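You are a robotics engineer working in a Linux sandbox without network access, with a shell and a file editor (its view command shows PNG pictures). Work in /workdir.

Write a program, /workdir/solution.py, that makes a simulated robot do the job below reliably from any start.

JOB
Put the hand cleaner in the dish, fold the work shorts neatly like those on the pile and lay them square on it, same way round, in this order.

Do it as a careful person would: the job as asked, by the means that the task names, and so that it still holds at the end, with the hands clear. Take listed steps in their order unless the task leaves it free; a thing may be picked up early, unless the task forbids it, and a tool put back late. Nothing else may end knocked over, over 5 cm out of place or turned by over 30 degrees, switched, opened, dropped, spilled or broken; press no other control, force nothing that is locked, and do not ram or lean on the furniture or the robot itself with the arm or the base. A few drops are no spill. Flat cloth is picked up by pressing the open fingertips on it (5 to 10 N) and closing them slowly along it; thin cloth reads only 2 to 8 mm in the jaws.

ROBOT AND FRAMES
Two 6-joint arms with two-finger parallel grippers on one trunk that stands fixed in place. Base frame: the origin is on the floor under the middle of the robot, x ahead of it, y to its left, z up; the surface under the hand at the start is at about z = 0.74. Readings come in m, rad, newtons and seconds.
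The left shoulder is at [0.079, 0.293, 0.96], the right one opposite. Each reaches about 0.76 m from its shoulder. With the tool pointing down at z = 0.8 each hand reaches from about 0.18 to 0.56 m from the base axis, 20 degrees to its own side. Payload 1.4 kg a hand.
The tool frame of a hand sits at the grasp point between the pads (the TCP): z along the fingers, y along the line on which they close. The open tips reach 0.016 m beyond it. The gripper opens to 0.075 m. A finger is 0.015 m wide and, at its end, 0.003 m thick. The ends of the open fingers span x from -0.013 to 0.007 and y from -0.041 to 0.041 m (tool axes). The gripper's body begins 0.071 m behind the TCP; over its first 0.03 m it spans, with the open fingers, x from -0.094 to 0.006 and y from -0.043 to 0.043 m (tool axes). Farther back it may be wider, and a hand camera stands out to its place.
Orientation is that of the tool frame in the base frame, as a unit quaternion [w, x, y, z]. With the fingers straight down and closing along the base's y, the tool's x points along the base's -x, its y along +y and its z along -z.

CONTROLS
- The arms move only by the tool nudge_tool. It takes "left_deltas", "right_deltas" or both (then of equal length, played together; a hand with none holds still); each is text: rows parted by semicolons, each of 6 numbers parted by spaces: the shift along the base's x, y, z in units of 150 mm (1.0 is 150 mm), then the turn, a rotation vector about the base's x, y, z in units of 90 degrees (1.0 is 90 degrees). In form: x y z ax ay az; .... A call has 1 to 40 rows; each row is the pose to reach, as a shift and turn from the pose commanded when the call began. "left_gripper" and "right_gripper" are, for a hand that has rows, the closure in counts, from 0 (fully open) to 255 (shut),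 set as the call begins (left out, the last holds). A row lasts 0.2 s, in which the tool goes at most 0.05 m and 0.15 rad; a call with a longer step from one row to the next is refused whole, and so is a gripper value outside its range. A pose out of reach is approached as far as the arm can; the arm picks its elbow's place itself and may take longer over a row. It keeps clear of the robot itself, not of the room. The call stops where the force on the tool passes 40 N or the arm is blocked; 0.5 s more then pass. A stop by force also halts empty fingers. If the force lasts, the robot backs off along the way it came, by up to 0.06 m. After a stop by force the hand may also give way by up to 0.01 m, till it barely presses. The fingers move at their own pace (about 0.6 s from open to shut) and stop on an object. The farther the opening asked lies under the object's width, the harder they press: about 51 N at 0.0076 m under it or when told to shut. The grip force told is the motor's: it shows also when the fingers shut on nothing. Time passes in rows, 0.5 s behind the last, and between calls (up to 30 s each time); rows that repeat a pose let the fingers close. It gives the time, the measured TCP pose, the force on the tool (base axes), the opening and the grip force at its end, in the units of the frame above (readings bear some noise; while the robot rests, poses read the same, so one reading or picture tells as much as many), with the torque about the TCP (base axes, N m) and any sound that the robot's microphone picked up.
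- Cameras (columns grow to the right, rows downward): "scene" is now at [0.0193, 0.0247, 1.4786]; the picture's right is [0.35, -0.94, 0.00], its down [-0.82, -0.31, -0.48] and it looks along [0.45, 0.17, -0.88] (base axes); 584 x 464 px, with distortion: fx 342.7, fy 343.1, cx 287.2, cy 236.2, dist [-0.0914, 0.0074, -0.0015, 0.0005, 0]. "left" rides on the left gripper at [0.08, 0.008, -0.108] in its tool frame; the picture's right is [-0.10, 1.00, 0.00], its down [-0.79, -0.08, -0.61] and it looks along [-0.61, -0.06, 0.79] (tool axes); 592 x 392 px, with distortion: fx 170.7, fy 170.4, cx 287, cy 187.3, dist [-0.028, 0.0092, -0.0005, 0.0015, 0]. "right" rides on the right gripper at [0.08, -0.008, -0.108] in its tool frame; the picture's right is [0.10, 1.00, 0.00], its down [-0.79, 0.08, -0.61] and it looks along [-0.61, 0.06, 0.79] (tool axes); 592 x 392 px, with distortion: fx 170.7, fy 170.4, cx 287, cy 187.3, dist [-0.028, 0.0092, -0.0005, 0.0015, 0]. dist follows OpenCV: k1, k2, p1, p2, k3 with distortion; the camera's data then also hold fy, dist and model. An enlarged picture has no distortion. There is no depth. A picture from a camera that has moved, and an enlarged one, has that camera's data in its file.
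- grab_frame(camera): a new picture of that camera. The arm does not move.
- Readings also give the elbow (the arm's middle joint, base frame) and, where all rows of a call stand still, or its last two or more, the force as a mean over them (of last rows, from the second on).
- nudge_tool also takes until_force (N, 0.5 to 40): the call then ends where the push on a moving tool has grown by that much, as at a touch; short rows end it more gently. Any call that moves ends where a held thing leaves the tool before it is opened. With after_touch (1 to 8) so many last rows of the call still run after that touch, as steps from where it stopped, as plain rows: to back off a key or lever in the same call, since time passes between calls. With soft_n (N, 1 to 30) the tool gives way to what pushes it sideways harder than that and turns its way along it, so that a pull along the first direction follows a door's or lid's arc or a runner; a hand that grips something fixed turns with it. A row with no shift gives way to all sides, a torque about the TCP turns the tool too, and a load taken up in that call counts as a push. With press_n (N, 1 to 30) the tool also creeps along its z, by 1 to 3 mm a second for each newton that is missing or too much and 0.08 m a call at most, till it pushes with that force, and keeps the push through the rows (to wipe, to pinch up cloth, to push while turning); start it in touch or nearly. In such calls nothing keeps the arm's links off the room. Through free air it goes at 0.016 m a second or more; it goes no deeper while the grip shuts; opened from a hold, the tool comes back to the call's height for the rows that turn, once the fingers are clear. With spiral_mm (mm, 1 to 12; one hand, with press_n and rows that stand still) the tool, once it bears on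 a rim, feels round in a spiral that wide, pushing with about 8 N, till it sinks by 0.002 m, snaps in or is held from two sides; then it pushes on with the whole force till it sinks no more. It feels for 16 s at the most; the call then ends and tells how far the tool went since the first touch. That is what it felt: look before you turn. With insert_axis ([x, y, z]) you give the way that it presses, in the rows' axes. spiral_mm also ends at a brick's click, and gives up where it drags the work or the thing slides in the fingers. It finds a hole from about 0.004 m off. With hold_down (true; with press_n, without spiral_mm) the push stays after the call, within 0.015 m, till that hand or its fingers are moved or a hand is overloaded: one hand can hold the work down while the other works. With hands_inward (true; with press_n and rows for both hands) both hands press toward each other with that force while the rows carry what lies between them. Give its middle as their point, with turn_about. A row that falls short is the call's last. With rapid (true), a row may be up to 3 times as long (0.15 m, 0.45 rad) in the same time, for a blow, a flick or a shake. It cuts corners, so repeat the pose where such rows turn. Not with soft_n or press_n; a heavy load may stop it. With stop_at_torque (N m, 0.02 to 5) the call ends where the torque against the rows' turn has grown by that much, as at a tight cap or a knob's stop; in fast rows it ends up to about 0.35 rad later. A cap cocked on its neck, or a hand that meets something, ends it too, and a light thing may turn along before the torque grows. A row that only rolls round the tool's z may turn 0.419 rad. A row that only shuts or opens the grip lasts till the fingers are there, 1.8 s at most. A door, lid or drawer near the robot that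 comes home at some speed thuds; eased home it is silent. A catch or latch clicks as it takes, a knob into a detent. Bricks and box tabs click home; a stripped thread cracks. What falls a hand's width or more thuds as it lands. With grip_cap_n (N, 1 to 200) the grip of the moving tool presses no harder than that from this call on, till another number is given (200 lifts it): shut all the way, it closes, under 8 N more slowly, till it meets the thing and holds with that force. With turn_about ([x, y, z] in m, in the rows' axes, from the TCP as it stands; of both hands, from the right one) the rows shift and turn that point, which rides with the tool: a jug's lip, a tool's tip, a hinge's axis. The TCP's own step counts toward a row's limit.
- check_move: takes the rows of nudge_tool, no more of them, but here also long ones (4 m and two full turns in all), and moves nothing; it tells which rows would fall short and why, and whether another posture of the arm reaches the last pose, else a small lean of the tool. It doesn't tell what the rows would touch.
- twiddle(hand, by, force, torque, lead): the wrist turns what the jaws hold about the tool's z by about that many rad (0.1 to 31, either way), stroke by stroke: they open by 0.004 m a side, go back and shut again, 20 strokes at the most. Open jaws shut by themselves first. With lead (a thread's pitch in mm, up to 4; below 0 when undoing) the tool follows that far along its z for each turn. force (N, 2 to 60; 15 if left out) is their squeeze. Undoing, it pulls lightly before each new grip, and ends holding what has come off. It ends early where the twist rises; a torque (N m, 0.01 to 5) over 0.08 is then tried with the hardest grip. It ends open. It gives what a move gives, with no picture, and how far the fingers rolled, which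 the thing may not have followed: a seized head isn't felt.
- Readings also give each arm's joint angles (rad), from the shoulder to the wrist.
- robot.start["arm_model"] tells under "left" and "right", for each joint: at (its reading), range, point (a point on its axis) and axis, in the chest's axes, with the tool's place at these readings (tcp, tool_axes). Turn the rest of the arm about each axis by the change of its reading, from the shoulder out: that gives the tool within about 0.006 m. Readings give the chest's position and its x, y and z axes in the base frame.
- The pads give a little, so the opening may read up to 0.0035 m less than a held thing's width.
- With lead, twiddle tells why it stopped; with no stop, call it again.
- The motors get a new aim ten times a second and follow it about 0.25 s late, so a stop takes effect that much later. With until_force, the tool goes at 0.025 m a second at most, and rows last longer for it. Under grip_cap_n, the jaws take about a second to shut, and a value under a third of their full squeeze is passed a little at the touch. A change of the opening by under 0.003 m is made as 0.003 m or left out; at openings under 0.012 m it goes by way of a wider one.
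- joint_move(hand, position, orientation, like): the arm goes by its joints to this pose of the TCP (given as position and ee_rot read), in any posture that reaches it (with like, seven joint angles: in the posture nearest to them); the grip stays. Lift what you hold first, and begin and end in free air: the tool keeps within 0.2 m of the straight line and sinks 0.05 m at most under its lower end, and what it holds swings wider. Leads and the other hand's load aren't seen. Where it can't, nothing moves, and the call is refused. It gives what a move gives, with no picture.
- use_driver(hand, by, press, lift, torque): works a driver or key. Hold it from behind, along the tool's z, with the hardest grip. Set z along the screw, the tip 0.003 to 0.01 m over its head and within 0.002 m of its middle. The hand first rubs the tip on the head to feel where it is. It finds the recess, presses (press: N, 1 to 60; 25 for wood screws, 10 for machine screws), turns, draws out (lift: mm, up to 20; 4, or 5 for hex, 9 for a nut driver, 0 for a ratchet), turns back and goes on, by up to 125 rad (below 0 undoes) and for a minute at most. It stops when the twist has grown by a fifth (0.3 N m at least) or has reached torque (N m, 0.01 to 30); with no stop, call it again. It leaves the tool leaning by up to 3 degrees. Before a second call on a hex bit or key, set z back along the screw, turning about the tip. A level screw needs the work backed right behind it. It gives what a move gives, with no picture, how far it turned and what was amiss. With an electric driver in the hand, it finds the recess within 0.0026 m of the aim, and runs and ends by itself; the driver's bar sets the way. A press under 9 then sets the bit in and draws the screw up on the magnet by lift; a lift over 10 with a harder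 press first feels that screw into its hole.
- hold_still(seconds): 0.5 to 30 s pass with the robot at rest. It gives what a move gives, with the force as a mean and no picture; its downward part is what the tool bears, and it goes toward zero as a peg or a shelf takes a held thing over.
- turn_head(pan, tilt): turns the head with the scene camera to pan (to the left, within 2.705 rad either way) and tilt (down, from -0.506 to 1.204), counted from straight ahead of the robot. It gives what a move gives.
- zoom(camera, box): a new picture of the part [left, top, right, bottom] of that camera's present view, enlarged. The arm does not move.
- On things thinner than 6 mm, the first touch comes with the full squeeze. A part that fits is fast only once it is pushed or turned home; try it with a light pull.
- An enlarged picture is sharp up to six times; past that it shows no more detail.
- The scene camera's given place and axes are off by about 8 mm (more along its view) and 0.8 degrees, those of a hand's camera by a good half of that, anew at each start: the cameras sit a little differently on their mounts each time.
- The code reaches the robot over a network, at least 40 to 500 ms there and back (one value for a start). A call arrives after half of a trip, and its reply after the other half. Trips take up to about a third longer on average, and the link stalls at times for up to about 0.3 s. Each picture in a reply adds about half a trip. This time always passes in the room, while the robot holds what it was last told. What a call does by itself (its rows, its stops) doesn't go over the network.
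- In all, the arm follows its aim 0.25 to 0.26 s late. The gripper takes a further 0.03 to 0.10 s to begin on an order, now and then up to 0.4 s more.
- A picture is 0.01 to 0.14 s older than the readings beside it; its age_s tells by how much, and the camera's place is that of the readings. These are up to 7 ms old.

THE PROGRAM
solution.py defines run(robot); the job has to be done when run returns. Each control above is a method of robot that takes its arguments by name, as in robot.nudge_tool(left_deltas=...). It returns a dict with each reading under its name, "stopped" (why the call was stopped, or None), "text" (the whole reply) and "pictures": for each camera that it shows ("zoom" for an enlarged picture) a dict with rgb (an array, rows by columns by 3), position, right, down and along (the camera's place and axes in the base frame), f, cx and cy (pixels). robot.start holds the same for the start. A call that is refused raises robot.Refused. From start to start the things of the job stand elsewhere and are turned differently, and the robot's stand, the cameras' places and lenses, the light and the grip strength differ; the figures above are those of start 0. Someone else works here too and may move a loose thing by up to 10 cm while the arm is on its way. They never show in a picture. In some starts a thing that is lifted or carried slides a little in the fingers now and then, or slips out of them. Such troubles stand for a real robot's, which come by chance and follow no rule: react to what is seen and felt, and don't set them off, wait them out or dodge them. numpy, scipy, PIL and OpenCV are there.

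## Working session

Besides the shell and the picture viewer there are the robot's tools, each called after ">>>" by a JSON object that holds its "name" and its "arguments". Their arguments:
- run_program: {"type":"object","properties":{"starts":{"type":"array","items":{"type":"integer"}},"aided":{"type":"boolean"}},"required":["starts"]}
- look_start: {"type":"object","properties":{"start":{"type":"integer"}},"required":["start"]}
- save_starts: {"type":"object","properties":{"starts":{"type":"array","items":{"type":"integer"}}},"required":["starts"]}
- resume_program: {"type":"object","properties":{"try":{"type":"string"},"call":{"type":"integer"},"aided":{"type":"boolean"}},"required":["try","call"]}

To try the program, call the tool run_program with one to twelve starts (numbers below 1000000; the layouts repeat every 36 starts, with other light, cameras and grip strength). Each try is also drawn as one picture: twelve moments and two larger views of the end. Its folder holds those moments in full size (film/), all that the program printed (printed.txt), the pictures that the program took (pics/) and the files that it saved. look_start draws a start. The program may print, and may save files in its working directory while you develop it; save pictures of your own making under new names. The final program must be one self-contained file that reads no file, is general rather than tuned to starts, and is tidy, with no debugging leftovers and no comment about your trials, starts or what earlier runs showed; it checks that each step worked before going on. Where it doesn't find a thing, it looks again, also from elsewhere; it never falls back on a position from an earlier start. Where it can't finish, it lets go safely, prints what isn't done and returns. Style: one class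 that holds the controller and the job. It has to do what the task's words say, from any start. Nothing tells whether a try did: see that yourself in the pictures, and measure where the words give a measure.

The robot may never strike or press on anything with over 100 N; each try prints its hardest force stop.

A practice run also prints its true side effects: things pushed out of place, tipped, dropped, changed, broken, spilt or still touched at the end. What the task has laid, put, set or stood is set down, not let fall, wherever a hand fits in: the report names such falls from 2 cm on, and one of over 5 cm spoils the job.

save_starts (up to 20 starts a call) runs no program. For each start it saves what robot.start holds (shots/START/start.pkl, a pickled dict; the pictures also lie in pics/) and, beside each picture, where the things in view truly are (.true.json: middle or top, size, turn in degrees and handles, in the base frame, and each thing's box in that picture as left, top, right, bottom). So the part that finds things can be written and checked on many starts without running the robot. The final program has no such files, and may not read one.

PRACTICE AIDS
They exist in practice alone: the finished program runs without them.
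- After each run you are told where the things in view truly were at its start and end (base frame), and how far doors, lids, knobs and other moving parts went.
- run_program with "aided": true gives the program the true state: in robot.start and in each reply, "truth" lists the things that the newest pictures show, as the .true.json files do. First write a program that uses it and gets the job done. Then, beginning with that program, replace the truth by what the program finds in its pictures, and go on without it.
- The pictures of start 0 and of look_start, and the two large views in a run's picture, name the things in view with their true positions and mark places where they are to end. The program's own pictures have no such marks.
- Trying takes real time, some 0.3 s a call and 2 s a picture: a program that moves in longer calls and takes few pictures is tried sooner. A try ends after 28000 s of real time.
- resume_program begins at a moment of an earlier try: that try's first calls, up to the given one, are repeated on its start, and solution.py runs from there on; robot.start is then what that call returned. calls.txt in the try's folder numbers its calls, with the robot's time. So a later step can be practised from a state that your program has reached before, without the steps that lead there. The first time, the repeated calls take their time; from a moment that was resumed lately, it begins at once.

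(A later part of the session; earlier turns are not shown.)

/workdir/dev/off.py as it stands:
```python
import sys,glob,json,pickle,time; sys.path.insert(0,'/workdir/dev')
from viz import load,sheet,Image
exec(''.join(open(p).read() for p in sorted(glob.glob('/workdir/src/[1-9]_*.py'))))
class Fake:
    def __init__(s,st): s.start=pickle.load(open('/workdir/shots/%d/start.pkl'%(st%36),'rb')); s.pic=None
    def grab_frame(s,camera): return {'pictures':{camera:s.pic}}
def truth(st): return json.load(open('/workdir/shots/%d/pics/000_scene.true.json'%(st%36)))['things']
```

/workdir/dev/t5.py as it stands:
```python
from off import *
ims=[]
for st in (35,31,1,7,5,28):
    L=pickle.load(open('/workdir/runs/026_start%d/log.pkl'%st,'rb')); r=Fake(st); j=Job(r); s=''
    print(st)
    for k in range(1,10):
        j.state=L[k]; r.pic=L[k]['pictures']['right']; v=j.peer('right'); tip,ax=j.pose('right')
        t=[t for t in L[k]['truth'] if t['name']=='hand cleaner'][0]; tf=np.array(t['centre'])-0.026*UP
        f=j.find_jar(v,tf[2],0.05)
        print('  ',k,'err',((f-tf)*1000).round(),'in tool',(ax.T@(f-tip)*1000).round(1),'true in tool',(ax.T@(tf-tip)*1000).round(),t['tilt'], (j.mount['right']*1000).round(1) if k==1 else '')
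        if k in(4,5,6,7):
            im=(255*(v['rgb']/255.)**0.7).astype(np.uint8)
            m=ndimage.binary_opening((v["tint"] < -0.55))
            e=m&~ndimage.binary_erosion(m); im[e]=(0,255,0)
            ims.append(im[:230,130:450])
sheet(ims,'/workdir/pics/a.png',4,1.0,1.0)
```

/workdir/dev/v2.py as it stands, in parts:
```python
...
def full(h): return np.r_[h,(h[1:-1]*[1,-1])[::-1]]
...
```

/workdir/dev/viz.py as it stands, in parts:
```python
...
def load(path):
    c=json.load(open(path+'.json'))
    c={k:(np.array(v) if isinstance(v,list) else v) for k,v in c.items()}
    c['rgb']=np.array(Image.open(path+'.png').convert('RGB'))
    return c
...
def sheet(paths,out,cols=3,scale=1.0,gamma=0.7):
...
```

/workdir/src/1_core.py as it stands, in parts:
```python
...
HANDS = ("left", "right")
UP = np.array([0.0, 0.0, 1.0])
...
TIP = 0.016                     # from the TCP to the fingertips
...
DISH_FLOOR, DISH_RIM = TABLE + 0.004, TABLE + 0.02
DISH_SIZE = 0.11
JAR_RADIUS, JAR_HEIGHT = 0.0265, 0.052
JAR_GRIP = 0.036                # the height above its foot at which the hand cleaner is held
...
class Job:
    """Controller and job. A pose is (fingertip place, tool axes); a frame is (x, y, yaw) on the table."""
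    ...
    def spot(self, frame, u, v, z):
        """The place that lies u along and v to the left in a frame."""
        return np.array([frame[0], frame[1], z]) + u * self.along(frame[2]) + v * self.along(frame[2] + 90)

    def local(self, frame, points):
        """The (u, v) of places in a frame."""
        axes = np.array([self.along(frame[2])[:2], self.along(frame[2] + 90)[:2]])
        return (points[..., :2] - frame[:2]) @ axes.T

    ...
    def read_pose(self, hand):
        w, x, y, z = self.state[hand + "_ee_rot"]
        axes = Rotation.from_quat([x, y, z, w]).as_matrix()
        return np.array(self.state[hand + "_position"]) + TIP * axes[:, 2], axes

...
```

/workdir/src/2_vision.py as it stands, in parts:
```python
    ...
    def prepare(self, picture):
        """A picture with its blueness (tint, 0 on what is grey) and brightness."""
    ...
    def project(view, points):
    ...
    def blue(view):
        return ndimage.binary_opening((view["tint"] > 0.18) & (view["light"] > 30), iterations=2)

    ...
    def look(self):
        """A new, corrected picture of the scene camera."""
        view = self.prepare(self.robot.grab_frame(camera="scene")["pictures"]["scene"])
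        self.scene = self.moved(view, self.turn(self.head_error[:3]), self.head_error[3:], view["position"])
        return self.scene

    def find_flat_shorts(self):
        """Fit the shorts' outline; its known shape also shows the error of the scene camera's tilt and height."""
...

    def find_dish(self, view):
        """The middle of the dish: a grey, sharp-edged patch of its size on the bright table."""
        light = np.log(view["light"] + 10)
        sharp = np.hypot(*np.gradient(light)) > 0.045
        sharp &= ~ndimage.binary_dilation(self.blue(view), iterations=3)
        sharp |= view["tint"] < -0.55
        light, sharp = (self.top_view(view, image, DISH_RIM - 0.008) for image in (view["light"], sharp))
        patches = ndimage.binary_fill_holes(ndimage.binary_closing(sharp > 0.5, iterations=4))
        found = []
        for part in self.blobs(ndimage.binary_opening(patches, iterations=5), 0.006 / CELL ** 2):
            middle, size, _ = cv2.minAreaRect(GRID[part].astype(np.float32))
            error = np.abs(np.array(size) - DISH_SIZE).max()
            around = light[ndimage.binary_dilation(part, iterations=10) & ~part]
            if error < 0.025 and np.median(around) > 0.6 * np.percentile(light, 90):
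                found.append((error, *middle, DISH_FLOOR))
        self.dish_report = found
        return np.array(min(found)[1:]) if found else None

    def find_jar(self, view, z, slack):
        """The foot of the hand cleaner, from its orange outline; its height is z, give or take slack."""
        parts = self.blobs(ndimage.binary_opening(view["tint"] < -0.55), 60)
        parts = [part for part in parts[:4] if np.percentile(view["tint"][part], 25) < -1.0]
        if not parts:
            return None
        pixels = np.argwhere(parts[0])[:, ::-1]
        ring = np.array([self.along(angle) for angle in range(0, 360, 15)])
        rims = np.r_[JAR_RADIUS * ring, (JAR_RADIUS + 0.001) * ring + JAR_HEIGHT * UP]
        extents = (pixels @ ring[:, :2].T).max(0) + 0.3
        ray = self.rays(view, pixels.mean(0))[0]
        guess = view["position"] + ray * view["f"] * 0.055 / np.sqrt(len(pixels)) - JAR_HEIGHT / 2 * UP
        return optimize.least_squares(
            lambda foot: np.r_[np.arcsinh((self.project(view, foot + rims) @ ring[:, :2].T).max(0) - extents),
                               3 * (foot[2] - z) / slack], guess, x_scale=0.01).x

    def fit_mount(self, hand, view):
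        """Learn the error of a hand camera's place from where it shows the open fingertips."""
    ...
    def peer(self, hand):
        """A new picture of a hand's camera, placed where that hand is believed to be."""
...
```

View /workdir/pics/a.png

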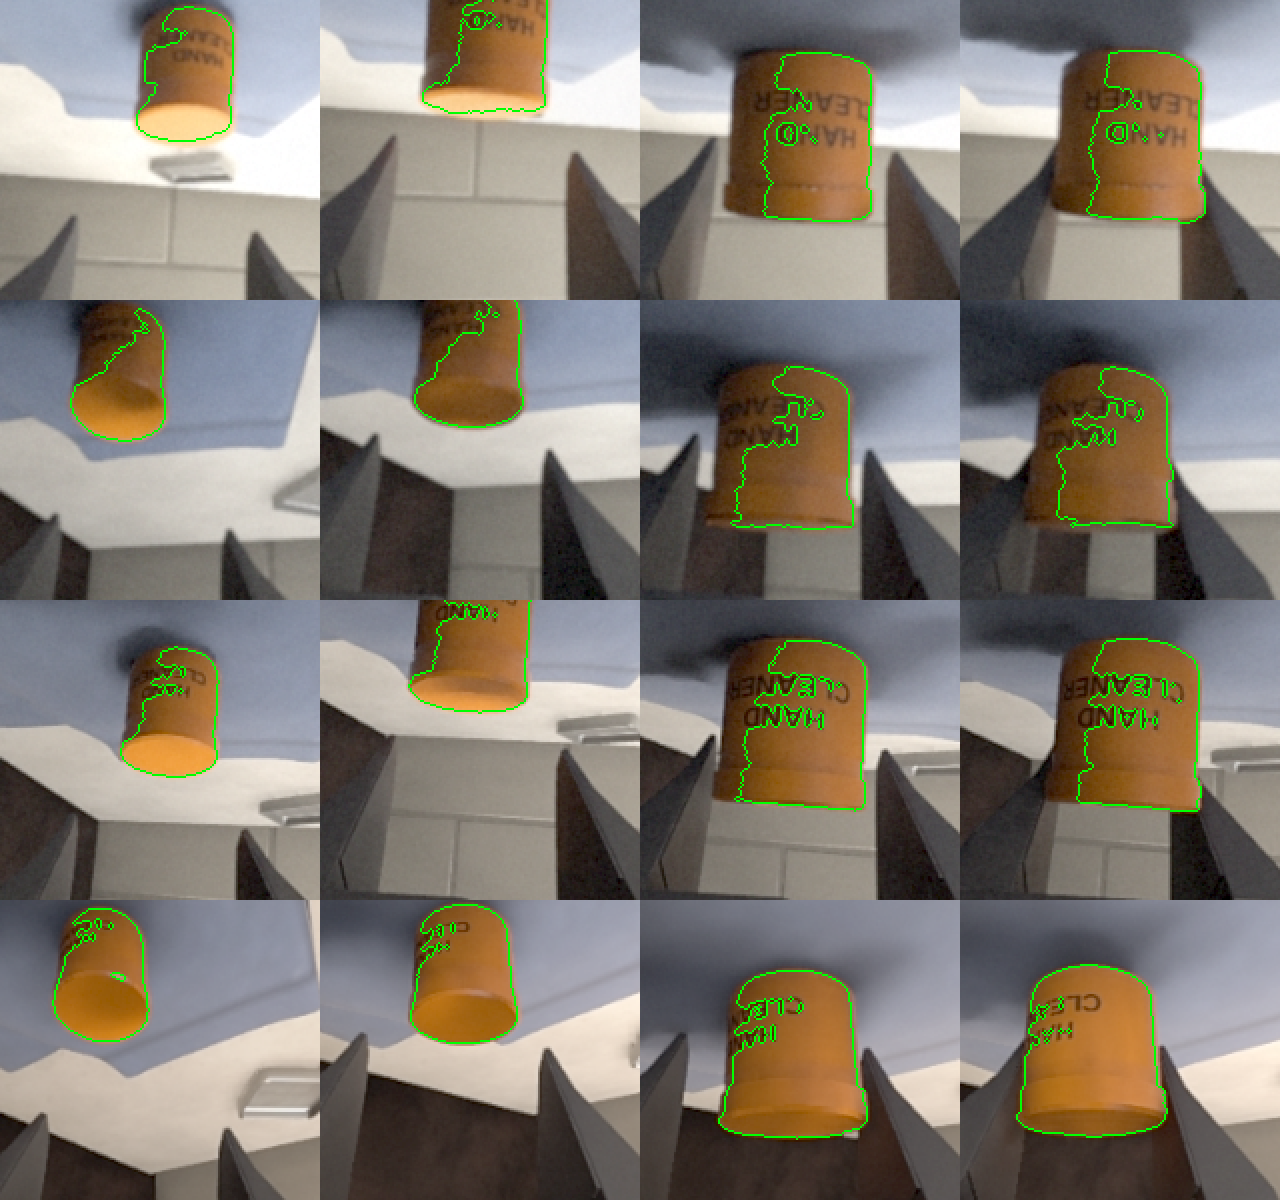

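```bash
cd /workdir/dev; cat >> off.py <<'E'
def setpose(j,hand,pic,opening):
    st=j.robot.start; c0=st['pictures'][hand]; s=j.state; j.state=st; t0,a0=j.read_pose(hand)
    M=lambda c:np.array([c['right'],c['down'],c['along']]).T
    ax=M(pic)@np.linalg.inv(M(c0))@a0; ax=Rotation.from_matrix(ax).as_matrix()
    tip=np.array(pic['position'])-ax@a0.T@(np.array(c0['position'])-t0)
    x,y,z,w=Rotation.from_matrix(ax).as_quat()
    j.state=dict(s,**{hand+'_position':tip-TIP*ax[:,2],hand+'_ee_rot':[w,x,y,z],hand+'_opening':opening}); j.robot.pic=pic
E
sed -i "s/j.state=L\[k\]; r.pic=L\[k\]\['pictures'\]\['right'\];/setpose(j,'right',L[k]['pictures']['right'],0.075 if k<4 else 0.052);/" t5.py; python t5.py; python -c "
import pickle; L=pickle.load(open('/workdir/runs/026_start1/log.pkl','rb')); print(L[1].keys(), L[1]['text'][:600])"
```

```text
35
dict_keys(['stopped', 'text', 'taken', 'truth', 'pictures']) takenTraceback (most recent call last):
  File "/workdir/dev/t5.py", line 10, in <module>
    print('  ',k,'err',((f-tf)*1000).round(),'in tool',(ax.T@(f-tip)*1000).round(1),'true in tool',(ax.T@(tf-tip)*1000).round(),t['tilt'], (j.mount['right']*1000).round(1) if k==1 else '')
                                                                                                                                            ~~~~~~~~~~~~~~~~^~~~~
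TypeError: unsupported operand type(s) for *: 'NoneType' and 'int'
```

View /workdir/pics/a.png

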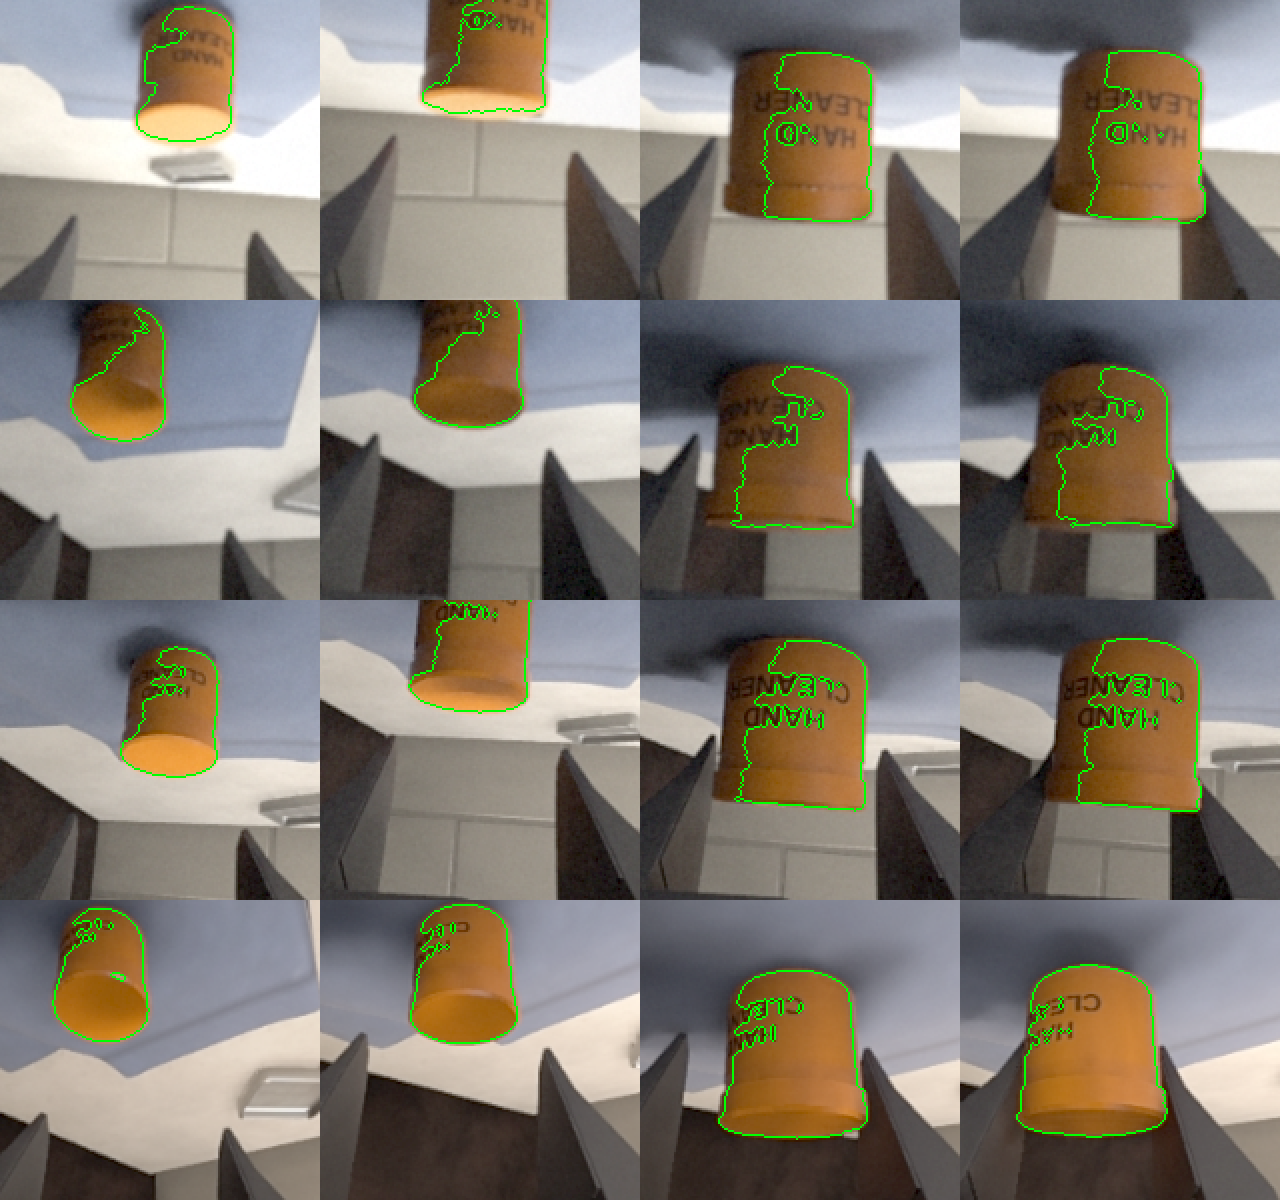

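```bash
cd /workdir/dev; python - <<'E'
from off import *
for st in range(36):
    r=Fake(st); j=Job(r); o=[]
    for h in HANDS:
        j.fit_mount(h,j.prepare(r.start['pictures'][h])); o.append(None if j.mount[h] is None else (j.mount[h]*1000).round().astype(int).tolist())
    print(st,o,end='; ')
E
sed -i "s/r=Fake(st); j=Job(r); s=''/r=Fake(st); j=Job(r); j.fit_mount('right',j.prepare(r.start['pictures']['right']))/; s/(j.mount\['right'\]\*1000).round(1) if k==1/j.mount['right'] if k==1/" t5.py; python t5.py
```

```text
0 [[-2, 2, 4], [1, -3, 0]]; 1 [[7, -2, -2], [11, -2, -6]]; 2 [[8, 1, -1], [7, 3, -5]]; 3 [[3, 2, -1], [4, -4, -3]]; 4 [[9, -2, 4], [8, -3, -1]]; 5 [[2, 4, 0], [0, 7, 0]]; 6 [[3, 6, 5], [6, 2, 2]]; 7 [[3, 1, 7], [6, 8, 0]]; 8 [[7, -2, 5], [6, 0, -1]]; 9 [[3, 0, 2], [8, 1, -4]]; 10 [[1, -3, 3], [6, -3, -8]]; 11 [[-2, 3, 10], None]; 12 [[3, -1, 0], [1, 4, 1]]; 13 [[3, -5, 7], [0, -1, -1]]; 14 [[3, 1, 2], [2, 10, 0]]; 15 [[4, -1, 4], [2, 7, 0]]; 16 [[-2, 1, -5], [2, -1, 5]]; 17 [[-4, -2, 10], None]; 18 [[3, 2, 1], [5, 4, -2]]; 19 [[-4, -1, 0], [12, -2, -7]]; 20 [[7, -1, -2], [0, 3, 11]]; 21 [[-3, 1, 6], [2, -2, -2]]; 22 [[8, 0, 2], [8, -1, -9]]; 23 [[1, 4, 0], [1, 1, 6]]; 24 [[4, -3, 4], [-6, 1, 6]]; 25 [[-1, -3, 3], None]; 26 [[-3, 1, 8], [15, -1, -5]]; 27 [[8, 2, -1], None]; 28 [[1, 2, 1], [1, 0, 7]]; 29 [[2, -3, 4], [8, 3, 4]]; 30 [[4, 8, 9], None]; 31 [[9, -4, 1], [10, 5, -5]]; 32 [[6, -3, 2], [2, 1, 0]]; 33 [[4, 5, 0], None]; 34 [[-1, -2, 5], None]; 35 [[2, -2, 3], [7, -4, 1]]; 35
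   1 err [ 17.   1. -15.] in tool [ 67.5  10.3 115.9] true in tool [66. 10. 93.] 0 [ 0.00737146 -0.00414632  0.00069495]
   2 err [11.  2. -9.] in tool [59.7 -2.1 51.8] true in tool [59. -3. 38.] 0 
   3 err [ 8.  4. -6.] in tool [36.2 -2.5  6.9] true in tool [37. -5. -3.] 0 
   4 err [ 6.  4. -4.] in tool [36.8  1.7  4.4] true in tool [38. -2. -3.] 2 
   5 err [ 5.  6. -3.] in tool [38.4  0.8  2.9] true in tool [40. -4. -3.] 1 
   6 err [ 4.  7. -2.] in tool [38.3  0.7  2.8] true in tool [40. -5. -3.] 0 
   7 err [ 4.  6. -3.] in tool [39.   0.9  2.2] true in tool [40. -5. -3.] 1 
   8 err [ 5.  6. -2.] in tool [38.5  0.8  3. ] true in tool [40. -4. -3.] 1 
   9 err [ 2.  4. -7.] in tool [40.8  0.7  1.1] true in tool [37. -3. -5.] 2 
31
   1 err [ -1.  -8. -18.] in tool [ 62.1 -19.2 120.7] true in tool [ 54. -12. 104.] 0 [ 0.00958527  0.0050292  -0.00549027]
   2 err [  5. -10. -19.] in tool [42.6  0.9 71.7] true in tool [39.  7. 51.] 0 
   3 err [  6.  -8. -13.] in tool [26.1 -0.   3.9] true in tool [ 26.   4. -11.] 0 
   4 err [  6.  -6. -12.] in tool [25.6  1.3  3.6] true in tool [ 25.   4. -11.] 2 
   5 err [  6.  -1. -11.] in tool [25.4  0.2  3.5] true in tool [24.  4. -8.] 3 
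   6 err [  7.  -2. -10.] in tool [25.8  0.6  3.1] true in tool [24.  5. -9.] 4 
   7 err [  7.  -3. -11.] in tool [25.8  0.6  3.5] true in tool [24.  6. -9.] 4 
   8 err [  6.  -4. -10.] in tool [26.   0.4  2.6] true in tool [24.  7. -8.] 4 
   9 err [  5.  -4. -10.] in tool [27.   0.1  1.9] true in tool [24.  6. -9.] 4 
1
   1 err [8. 9. 8.] in tool [50.9  5.7 98.1] true in tool [60. -5. 99.] 0 [ 0.01058205 -0.00223826 -0.00598502]
   2 err [6. 4. 9.] in tool [60.  -6.3 55.2] true in tool [ 70. -12.  57.] 0 
   3 err [4. 3. 8.] in tool [41.1 -3.6  1.9] true in tool [49. -7.  5.] 0 
   4 err [2. 4. 9.] in tool [41.9  2.2 -0.1] true in tool [50. -2.  5.] 1 
   5 err [ 5.  5. 10.] in tool [42.9  1.2 -1.3] true in tool [55. -3.  0.] 3 
   6 err [19. 10. 18.] in tool [42.6  1.2 -1. ] true in tool [70. -2. -5.] 4 
   7 err [ 9.  8. -2.] in tool [41.3  1.1  0.1] true in tool [ 48.  -4. -10.] 4 
   8 err [15. 10.  4.] in tool [43.   1.1 -1.7] true in tool [ 57.  -4. -12.] 2 
   9 err [15.  8.  9.] in tool [ 45.3   0.9 -11. ] true in tool [ 62.  -2. -20.] 12 
7
   1 err [ -8.  -9. -17.] in tool [ 54.1 -27.3 129.7] true in tool [ 46. -15. 115.] 0 [0.00573921 0.00834535 0.00027442]
   2 err [ -2. -12. -17.] in tool [26.6  1.7 77.8] true in tool [25. 10. 59.] 0 
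   3 err [  0.  -4. -11.] in tool [18.2  7.3 10.3] true in tool [16. 10. -1.] 0 
   4 err [  0.  -3. -10.] in tool [19.2 -0.2  9.8] true in tool [16.  1. -0.] 1 
   5 err [  6.  -4. -16.] in tool [17.2 -1.1 14.6] true in tool [14.  4. -3.] 5 
   6 err [  8.  -4. -17.] in tool [17.7 -1.2 13.8] true in tool [16.  3. -4.] 5 
   7 err [  5.  -3. -15.] in tool [18.5 -0.4 12.9] true in tool [15.  3. -3.] 5 
   8 err [  6.  -2. -16.] in tool [18.4 -0.2 12.8] true in tool [15.  2. -4.] 6 
   9 err [  5.  -3. -17.] in tool [18.4 -0.6 13.3] true in tool [14.  3. -4.] 6 
5
   1 err [  2.   3. -10.] in tool [ 37.4 -11.9 129.4] true in tool [ 33. -15. 120.] 0 [ 0.00049944  0.00650071 -0.00018942]
   2 err [ 1. -0. -8.] in tool [23.3 -6.8 80.4] true in tool [21. -7. 72.] 0 
   3 err [ 1. -1. -4.] in tool [16.1 -2.  13.4] true in tool [15. -1.  9.] 0 
   4 err [-0.  1. -1.] in tool [16.4  1.5  9.8] true in tool [15.  1.  9.] 2 
   5 err [ 2.  3. -2.] in tool [14.9  0.9 12.4] true in tool [16. -1.  9.] 3 
   6 err [ 2.  2. -1.] in tool [15.1  1.  11.9] true in tool [17. -1. 10.] 3 
   7 err [ 2.  2. -2.] in tool [15.3  0.7 12. ] true in tool [17. -0.  9.] 3 
   8 err [ 3.  2. -1.] in tool [15.4  0.7 12.5] true in tool [18. -1. 10.] 3 
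   9 err [ 2.  1. -3.] in tool [15.8  1.  12.3] true in tool [16.  0.  9.] 2 
28
   1 err [ 8. -3. -8.] in tool [ 33.4   2.5 130.5] true in tool [ 37.   0. 120.] 0 [ 0.00052933 -0.00039839  0.00702677]
   2 err [ 6. -3. -7.] in tool [36.8  0.4 78.7] true in tool [39. -1. 69.] 0 
   3 err [ 4. -1. -4.] in tool [21.8 -1.8 17.2] true in tool [24. -3. 11.] 0 
   4 err [ 3.  0. -2.] in tool [21.8  2.3 14. ] true in tool [23.  1. 11.] 2 
   5 err [ 2.  1. -2.] in tool [22.1  1.8 14.8] true in tool [22.  0. 12.] 1 
   6 err [ 2.  2. -2.] in tool [22.   2.1 14.9] true in tool [22. -0. 12.] 1 
   7 err [ 1.  2. -1.] in tool [22.2  1.7 14.3] true in tool [22. -0. 13.] 1 
   8 err [ 2.  2. -2.] in tool [22.3  1.6 14.6] true in tool [23. -0. 12.] 0 
   9 err [ 2.  2. -3.] in tool [22.3  1.9 14.5] true in tool [23. -0. 11.] 0 
```

View /workdir/pics/a.png

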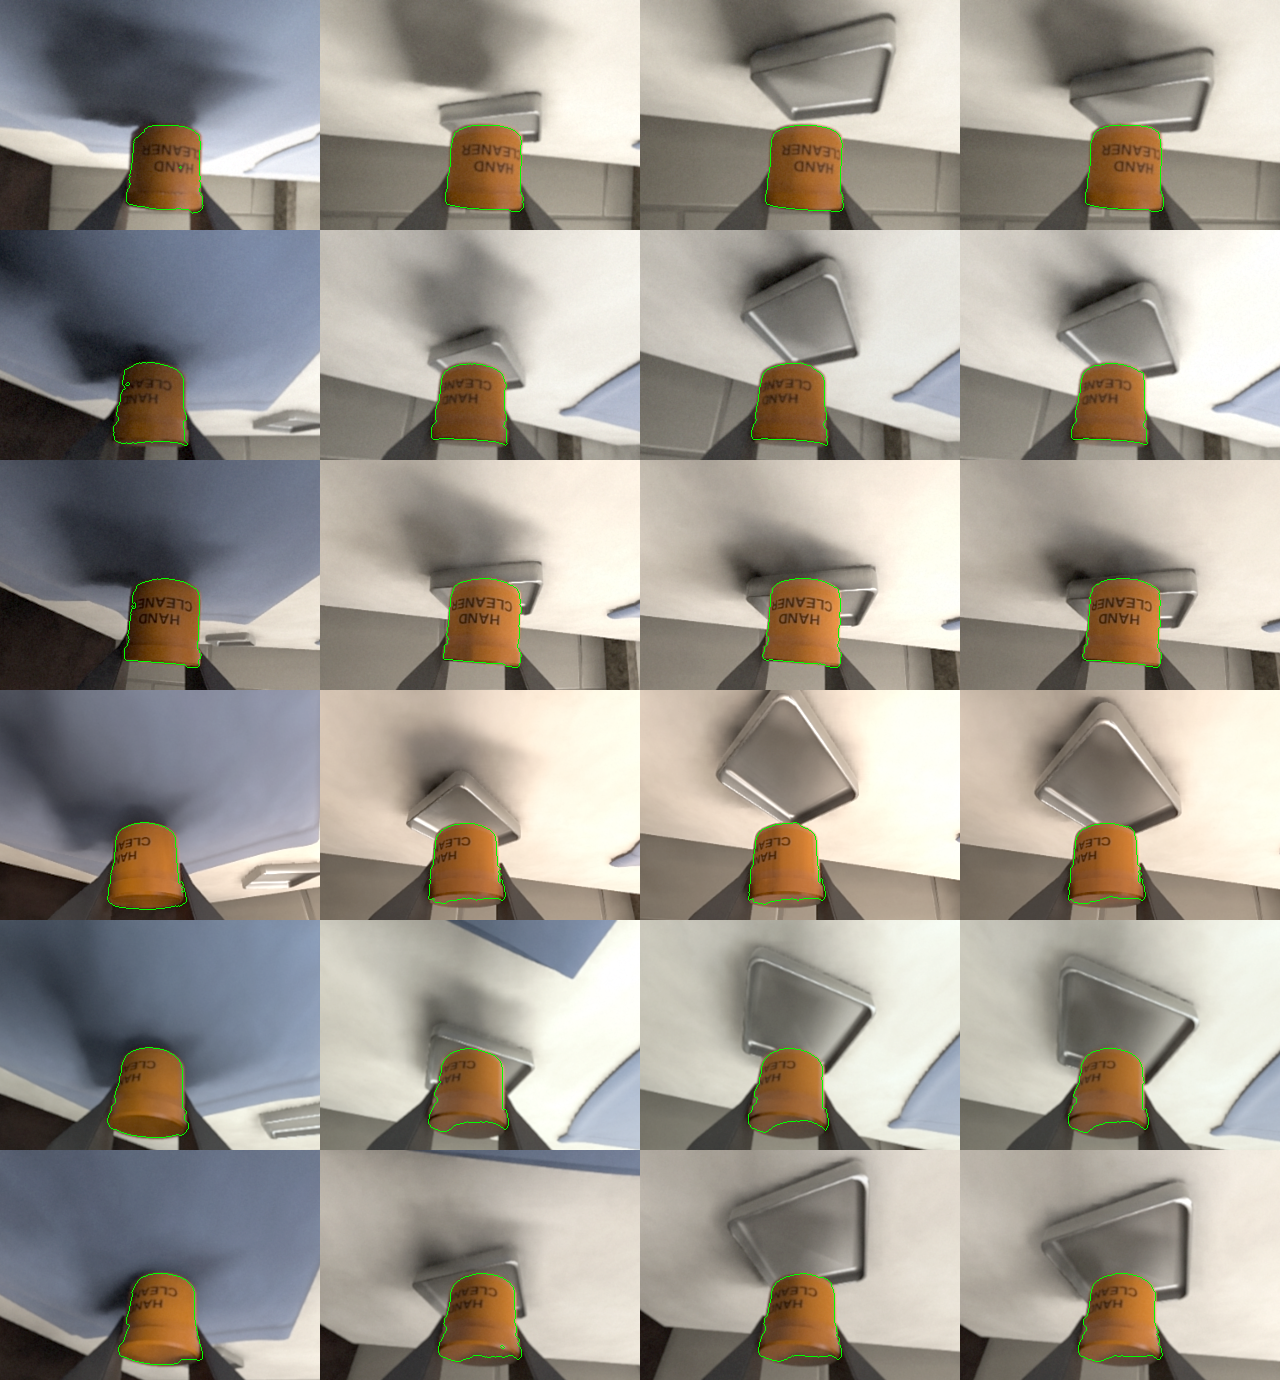

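```bash
cd /workdir; python - <<'E'
s=open('src/2_vision.py').read()
a=s.index('    def find_dish(self, view):'); b=s.index('    def find_jar(')
s=s[:a]+'''    def find_dish(self, view, near, radius, doubt):
        """The frame and floor height of the dish: where its model, tried all about, meets the most sharp edges.

        doubt is how far off the camera's height may be, and a fifth of how far its tilt may be.
        """
        steep = np.hypot(*np.gradient(np.log(view["light"] + 10)))
        edges = np.clip((steep - 0.5 * ndimage.uniform_filter(steep, 9)) / 0.025, 0, 1)
        edges[ndimage.binary_dilation(self.blue(view) | (view["tint"] < -0.55), iterations=3)] = 0.1
        outward = np.repeat([[1, 0], [0, 1], [-1, 0], [0, -1]], 7, 0)
        loop = outward + np.tile(np.linspace(-0.8, 0.8, 7), 4)[:, None] * outward[:, ::-1]
        model = np.concatenate([np.c_[loop * (DISH_HALF + margin), np.full(len(loop), z)]
                                for margin, z in ((0, 0.016), (0, -0.004), (-0.007, 0.002), (0.025, 0.004))])

        def scores(x, image):
            axes = Rotation.from_rotvec(x[:, 3:] * [1, 1, 0]) * Rotation.from_rotvec(x[:, 3:] * [0, 0, 1])
            axes = axes.as_matrix().transpose(0, 2, 1)
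            u, v = self.project(view, x[:, None, :3] + model @ axes).astype(np.float32).transpose(2, 0, 1)
            rim, foot, floor, around = np.split(cv2.remap(image, u, v, cv2.INTER_LINEAR), 4, 1)
            facing = ((view["position"] - x[:, :3])[:, None] * axes[:, :2]).sum(-1) @ outward.T > 0.05
            return ((rim + np.where(facing, foot, floor)) / 2 - around).mean(1) - 0.005 * (
                ((x[:, 2:5] - [DISH_FLOOR, 0, 0]) / doubt / [1, 5, 5]) ** 2).sum(1)

        random = np.random.default_rng(0)
        spread = np.array([radius, radius, doubt, 5 * doubt, 5 * doubt, np.pi])
        x = np.r_[near[:2], DISH_FLOOR, 0, 0, 0] + spread * random.uniform(-1, 1, (30000, 6))
        pixel = np.linalg.norm(near - view["position"]) / view["f"]
        for step in np.geomspace(0.007, 0.0007, 12):
            best = np.argsort(-scores(x, cv2.GaussianBlur(edges, (0, 0), 0.3 + 0.6 * step / pixel)))[:150]
            noise = step * np.array([1, 1, 50 * doubt, 400 * doubt, 400 * doubt, 20])
            x = np.r_[x[best], np.repeat(x[best], 12, 0) + noise * random.normal(size=(1800, 6))]
        self.dish_report = x[0], scores(x[:1], edges)[0], model
        return x[0, :3] if scores(x[:1], edges)[0] > 0.3 else None

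'''+s[b:]
open('src/2_vision.py','w').write(s)
s=open('src/1_core.py').read()
s=s.replace("DISH_SIZE = 0.11\n","DISH_HALF = np.array([0.055, 0.05])\n")
open('src/1_core.py','w').write(s)
E
cd dev; cat > t4.py <<'E'
from off import *
ims=[]
def draw(j,v,box):
    x,sc,model=j.dish_report; R=(Rotation.from_rotvec(x[3:]*[1,1,0])*Rotation.from_rotvec(x[3:]*[0,0,1])).as_matrix()
    im=cv2.resize((255*(v['rgb']/255.)**0.7).astype(np.uint8),None,fx=box[4],fy=box[4])
    for p in j.project(v,x[:3]+model[:28]@R.T): cv2.circle(im,tuple(((p+0.5)*box[4]).astype(int)),1,(255,0,0),-1)
    return im[box[1]*box[4]:box[3]*box[4],box[0]*box[4]:box[2]*box[4]]
if 's' in sys.argv[1]:
  for p in sorted(glob.glob('/workdir/runs/017*'))+sorted(glob.glob('/workdir/runs/026*')):
    st=int(p.split('start')[1]); r=Fake(st); j=Job(r); ps=sorted(glob.glob(p+'/pics/*scene.png')); r.pic=load(ps[-1][:-4]); T=truth(st)
    j.look(); ok=j.find_flat_shorts(); t0=time.time(); dish=j.find_dish(j.scene,np.array([0.62,-0.2,0.744]),0.3,0.001)
    C=np.array([t for t in T if 'neck' in t][0]['own_corners'])[:,:2]; h=(C[0]+C[1])/2; w=(C[2]+C[3])/2; tf=np.r_[h,np.degrees(np.arctan2(*(w-h)[::-1]))]
    tr=lambda p:j.spot(tf,*j.local(j.shorts,np.array(p)),0)[:2]
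    dt=[t for t in T if t['name']=='dish']; q=dt[0].get('top',dt[0].get('centre'))
    print(st,None if dish is None else ((tr(dish)-q[:2])*1000).round(),'%.2f'%j.dish_report[1],'%.2fs'%(time.time()-t0),end=' | ')
if 'h' in sys.argv[1]:
  for st in (35,31,1,7,5,28):
    L=pickle.load(open('/workdir/runs/026_start%d/log.pkl'%st,'rb')); r=Fake(st); j=Job(r); j.fit_mount('right',j.prepare(r.start['pictures']['right']))
    d=[t for t in L[0]['truth'] if t['name']=='dish'][0]; d=np.array(d.get('top',d.get('centre'))); d[2]=0.744
    print('\n',st)
    for k in (5,6,7,8):
        setpose(j,'right',L[k]['pictures']['right'],0.052); v=j.peer('right')
        t=[t for t in L[k]['truth'] if t['name']=='hand cleaner'][0]; tf=np.array(t['centre'])-0.026*UP
        f=j.find_jar(v,tf[2],0.05); t0=time.time(); j.find_dish(v,d+[0.02,0.02,0],0.1,0.012); x,sc,_=j.dish_report
        print('  ',k,'err',((x[:3]-f-(d-tf))*1000).round(),'tilt',np.degrees(x[3:5]).round(1),'dz %d'%((x[2]-0.744)*1000),'%.2f'%sc,'%.2fs'%(time.time()-t0))
        ims.append(draw(j,v,(130,0,450,200,1)))
  sheet(ims,'/workdir/pics/a.png',4,1.0,1.0)
E
python t4.py sh
```

```text
0 [ 0. -4.] 0.78 0.58s | 13 [-1. -6.] 0.67 0.38s | 15 [ 0. -5.] 0.71 0.38s | 17 [ 1. -2.] 0.79 0.37s | 20 [ 4. -3.] 0.73 0.62s | 25 [-2. -1.] 0.83 0.39s | 28 [-2. -4.] 0.75 0.38s | 31 [-2. -4.] 0.67 0.36s | 34 [ 3. -4.] 0.79 0.56s | 35 [ 1. -5.] 0.74 0.51s | 5 [ 1. -4.] 0.78 0.59s | 7 [-2. -4.] 0.75 0.69s | 1 [-8. -3.] 0.40 0.40s | 28 [-3. -4.] 0.53 0.55s | 31 [-11.  -0.] 0.52 0.77s | 35 [-35. -13.] 0.51 0.59s | 5 [-1. -4.] 0.63 0.55s | 7 [-1. -4.] 0.60 0.49s | 
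 35
   5 err [-2. -4. -2.] tilt [-2.2 -0.5] dz -4 0.55 0.34s
   6 err [-1. -4. -1.] tilt [-0.6 -2.6] dz -2 0.72 0.34s
   7 err [-1. -4. -2.] tilt [-1.5  0.5] dz -4 0.66 0.34s
   8 err [-25. -15.   3.] tilt [-1.4 -1.3] dz 1 0.49 0.37s

 31
   5 err [-27. -12.   3.] tilt [4.1 2.9] dz -8 0.42 0.34s
   6 err [-18.  -3.  -2.] tilt [ 2.5 -4. ] dz -12 0.65 0.33s
   7 err [-17.  -3.   2.] tilt [ 0.9 -3.3] dz -9 0.56 0.33s
   8 err [-21. -12.   3.] tilt [5.9 1.2] dz -7 0.52 0.57s

 1
   5 err [-22. -18.   2.] tilt [ 1.2 -4.5] dz 12 0.44 0.34s
   6 err [ 10. -34. -29.] tilt [-5.5  1.8] dz -10 0.42 0.32s
   7 err [-27. -20.   1.] tilt [ 4.9 -0.2] dz -1 0.50 0.32s
   8 err [-18. -15.   0.] tilt [ 3.3 -3.8] dz 4 0.45 0.35s

 7
   5 err [-20.  -5.  -0.] tilt [5.5 2.1] dz -16 0.48 0.34s
   6 err [-14.   2.   0.] tilt [2.6 6.1] dz -16 0.71 0.33s
   7 err [-14.  -3.   3.] tilt [3.4 6.9] dz -12 0.64 0.42s
   8 err [-9. -0. -0.] tilt [0.7 5.9] dz -16 0.67 0.33s

 5
   5 err [-13.  -9.  14.] tilt [ 3.6 -1.5] dz 11 0.49 0.44s
   6 err [-3.  1.  2.] tilt [-3.   2.9] dz 0 0.62 0.52s
   7 err [-3.  1.  0.] tilt [2.4 1.2] dz -1 0.65 0.43s
   8 err [-3.  1.  2.] tilt [-0.9  0.6] dz 0 0.63 0.61s

 28
   5 err [-17. -11.  -4.] tilt [-0.4  1.5] dz -6 0.55 0.38s
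   6 err [-1. -1. -3.] tilt [1.1 1.3] dz -4 0.64 0.35s
   7 err [-1. -1. -1.] tilt [-1.5  0.1] dz -2 0.64 0.32s
   8 err [-3. -1.  0.] tilt [-0.1  0.9] dz -1 0.61 0.31s
```

View /workdir/pics/a.png

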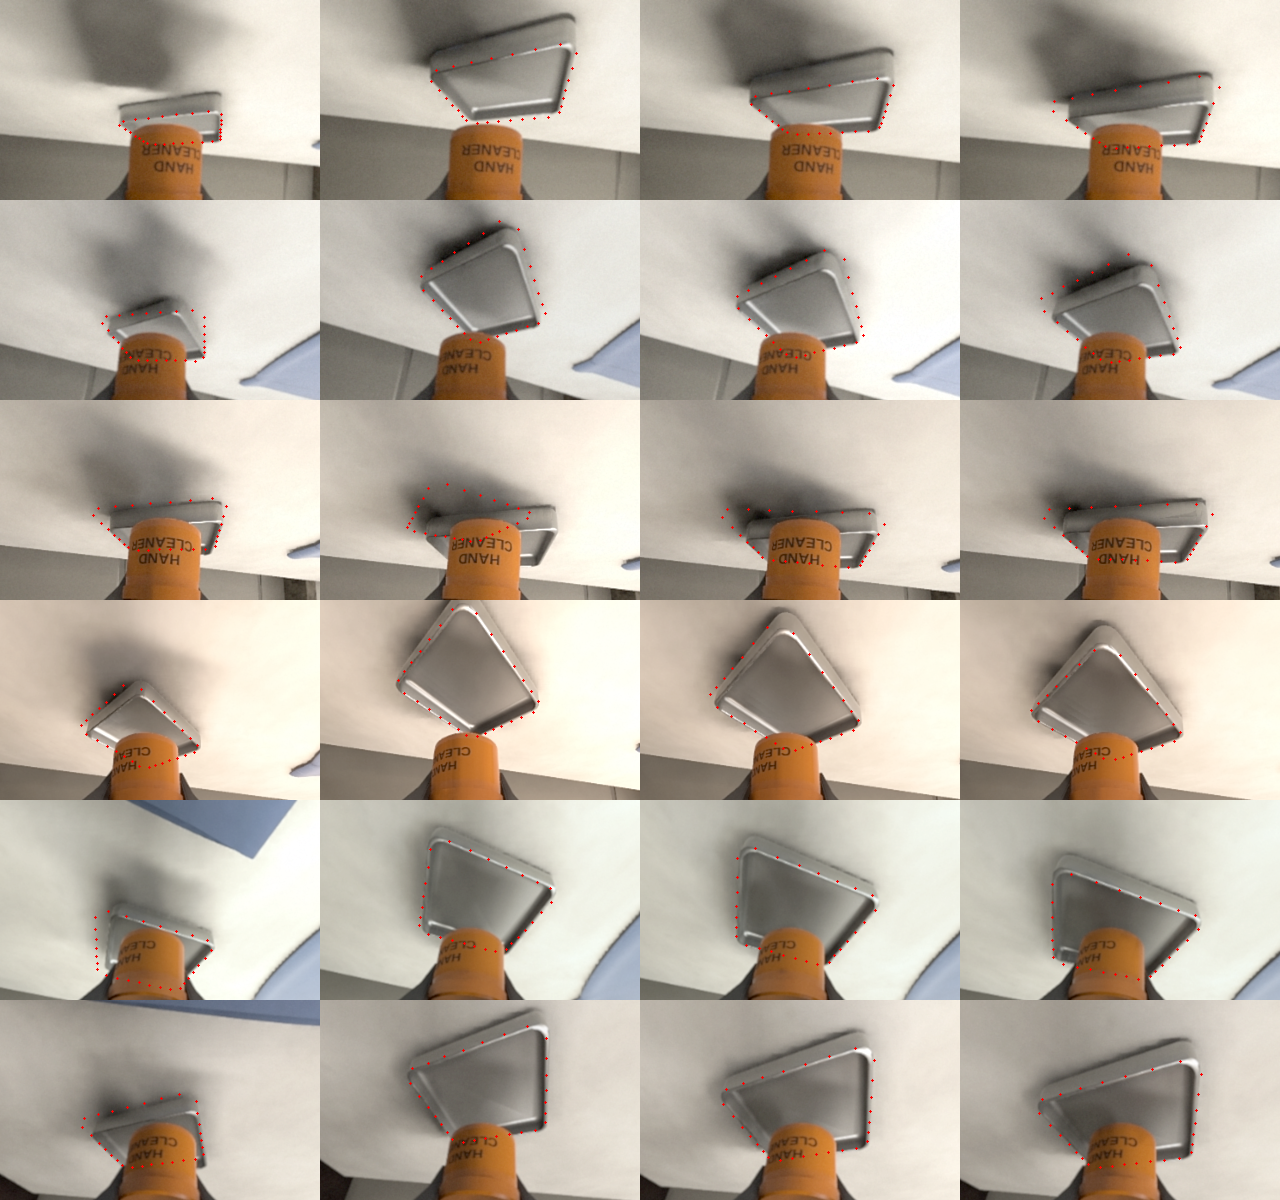

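```bash
cd /workdir/dev; cat > t6.py <<'E'
from off import *
ims=[]
for st in (31,1,7,28):
    L=pickle.load(open('/workdir/runs/026_start%d/log.pkl'%st,'rb')); j=Job(Fake(st))
    v=j.prepare(L[7]['pictures']['right']); li=v['light']; ref=np.percentile(li,90)
    s1=np.hypot(*np.gradient(np.log(li+10))); s2=np.hypot(*np.gradient(li))/ref
    lap=np.abs(cv2.GaussianBlur(li,(0,0),0.7)-cv2.GaussianBlur(li,(0,0),1.8))/ref
    for e in (np.clip((s1-0.5*ndimage.uniform_filter(s1,9))/0.025,0,1), np.clip((s2-0.9*ndimage.uniform_filter(s2,7))/0.012,0,1), np.clip((s2-ndimage.grey_opening(s2,size=(5,5)))/0.02,0,1),np.clip(lap/0.02,0,1)):
        ims.append(np.dstack([(e*255).astype(np.uint8)]*3)[:190,130:450])
sheet(ims,'/workdir/pics/a.png',4,1.0,1.0)
E
python t6.py
```

```text
(no output)
```

View /workdir/pics/a.png

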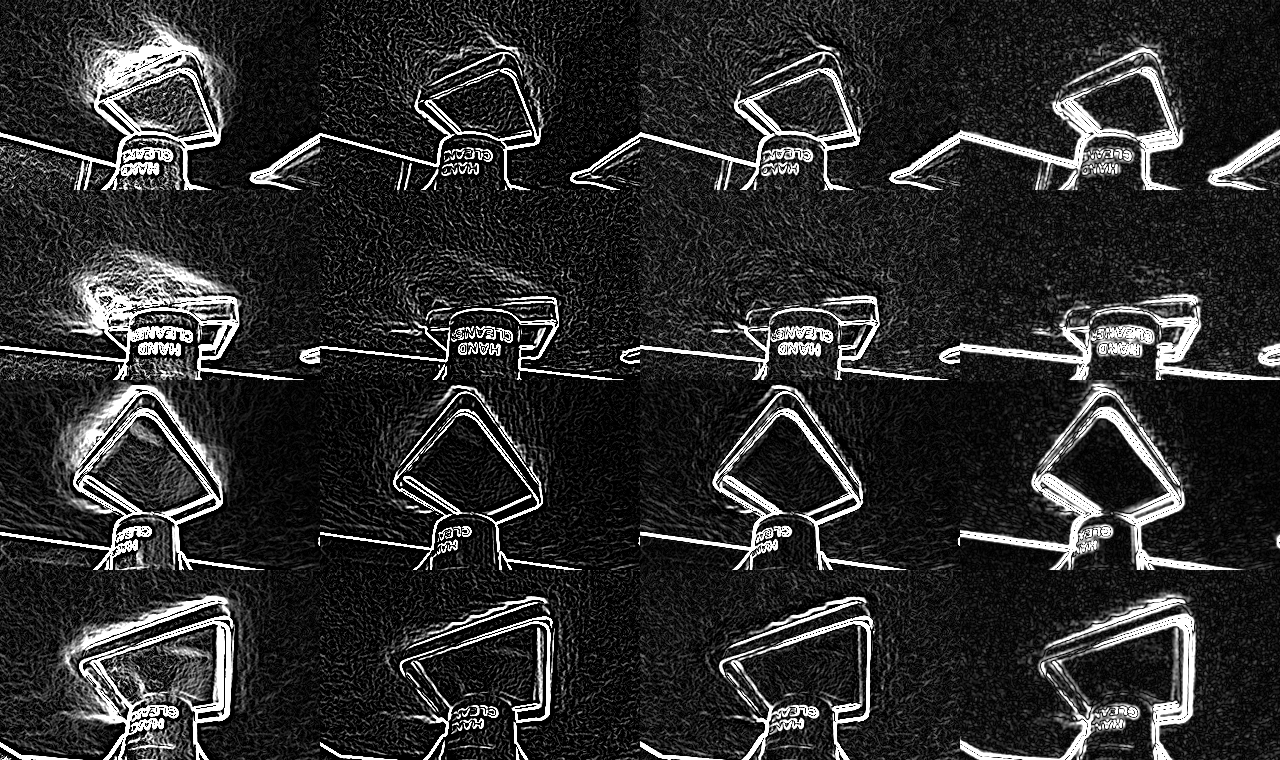

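```bash
cd /workdir; python - <<'E'
s=open('src/2_vision.py').read()
s=s.replace('''        steep = np.hypot(*np.gradient(np.log(view["light"] + 10)))
        edges = np.clip((steep - 0.5 * ndimage.uniform_filter(steep, 9)) / 0.025, 0, 1)
''','''        fine, coarse = (cv2.GaussianBlur(view["light"], (0, 0), blur) for blur in (0.7, 1.8))
        edges = np.clip(np.abs(fine - coarse) / (0.02 * np.percentile(fine, 90)), 0, 1)
''').replace("((0, 0.016), (0, -0.004), (-0.007, 0.002), (0.025, 0.004))","((-0.002, 0.016), (0, -0.003), (-0.007, 0.002), (0.02, 0.004))")
open('src/2_vision.py','w').write(s)
E
cd dev; sed -i "s/print('  ',k,'err',((x\[:3\]-f-(d-tf))\*1000).round(),/print('  ',k,'err',((x[:3]-f-(d-tf))*1000).round(),((j.turn(-x[3:]*[1,1,0])@(x[:3]-f)-(d-tf))*1000).round(),/" t4.py; python t4.py sh
```

```text
0 [10. -7.] 0.70 0.68s | 13 [ 6. -0.] 0.73 0.37s | 15 [ 6. -7.] 0.71 0.35s | 17 [14. -7.] 0.69 0.37s | 20 [ 6. -3.] 0.71 0.55s | 25 [10. -2.] 0.58 0.33s | 28 [ 9. -5.] 0.63 0.35s | 31 [ 6. -5.] 0.72 0.37s | 34 [ 5. -6.] 0.68 0.57s | 35 [10. -4.] 0.59 0.35s | 5 [ 2. -4.] 0.70 0.35s | 7 [1. 1.] 0.63 0.33s | 1 [ 107. -354.] 0.38 0.57s | 28 [4. 1.] 0.35 0.36s | 31 [10.  5.] 0.46 0.38s | 35 [-40.   5.] 0.33 0.40s | 5 [ 6. -8.] 0.58 0.61s | 7 [ 7. -2.] 0.47 0.39s | 
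 35
   5 err [-17.  -7.  11.] [-19.  -7.   7.] tilt [ 0.8 -3.5] dz 8 0.48 0.33s
   6 err [ 4. -4. -1.] [-4. -4. -4.] tilt [ 0.3 -5.9] dz -2 0.63 0.35s
   7 err [ 6. 13. -9.] [ 7. 14. -8.] tilt [-1.1  1.1] dz -11 0.52 0.48s
   8 err [ 69. 115. -12.] [ 73. 115.  -4.] tilt [0.7 5.2] dz -13 0.45 0.33s

 31
   5 err [-13.  -3.   4.] [-13.  -8.   2.] tilt [5.2 0.4] dz -6 0.43 0.31s
   6 err [-14.  -1.   5.] [-11.  -5.   4.] tilt [2.6 2.2] dz -5 0.67 0.35s
   7 err [-8. -1.  2.] [-11.  -3.   0.] tilt [ 2.6 -2.9] dz -9 0.52 0.33s
   8 err [-8. -1.  3.] [-8. -4.  2.] tilt [ 3.2 -0.1] dz -7 0.48 0.34s

 1
   5 err [-10. -10.   7.] [-11.  -9.   7.] tilt [-3.2 -1.5] dz 16 0.39 0.49s
   6 err [ 24.  35. -15.] [ 21.  33. -25.] tilt [ 4.1 -4.7] dz 2 0.34 0.42s
   7 err [-34.  85.  26.] [-36.  85.  33.] tilt [-2.8  9.6] dz 23 0.55 0.44s
   8 err [ -1. 107.  16.] [ -1. 107.  23.] tilt [-0.8  7.9] dz 19 0.54 0.39s

 7
   5 err [-20.  -0.   8.] [-16.  -1.  10.] tilt [0.9 4. ] dz -8 0.47 0.43s
   6 err [-13.   1.   3.] [-13.   1.   3.] tilt [-0.2 -0.3] dz -13 0.73 0.63s
   7 err [-10.   1.   4.] [-7. -1.  4.] tilt [2.  3.2] dz -11 0.64 0.42s
   8 err [-10.  -0.   4.] [-9. -1.  4.] tilt [0.9 1.3] dz -12 0.60 0.35s

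 5
   5 err [-9. -2. 16.] [-8. -1. 18.] tilt [-3.2  1.6] dz 14 0.42 0.35s
   6 err [-4.  3.  7.] [-4. -0.  6.] tilt [ 2.7 -0.1] dz 5 0.60 0.54s
   7 err [-3.  3.  5.] [-4.  0.  5.] tilt [ 3.4 -0.1] dz 3 0.59 0.44s
   8 err [-6.  1.  7.] [-6.  0.  6.] tilt [ 2.4 -0.3] dz 5 0.52 0.37s

 28
   5 err [-4. -5.  4.] [-5. -7.  4.] tilt [ 1.7 -0.5] dz 1 0.46 0.32s
   6 err [-1. -2.  2.] [-1. -6.  2.] tilt [3.9 0.1] dz 0 0.63 0.32s
   7 err [-3.  2.  4.] [-3.  1.  4.] tilt [2.8 0.1] dz 3 0.52 0.46s
   8 err [-3.  3.  4.] [-4.  2.  4.] tilt [ 2.3 -2. ] dz 2 0.48 0.32s
```

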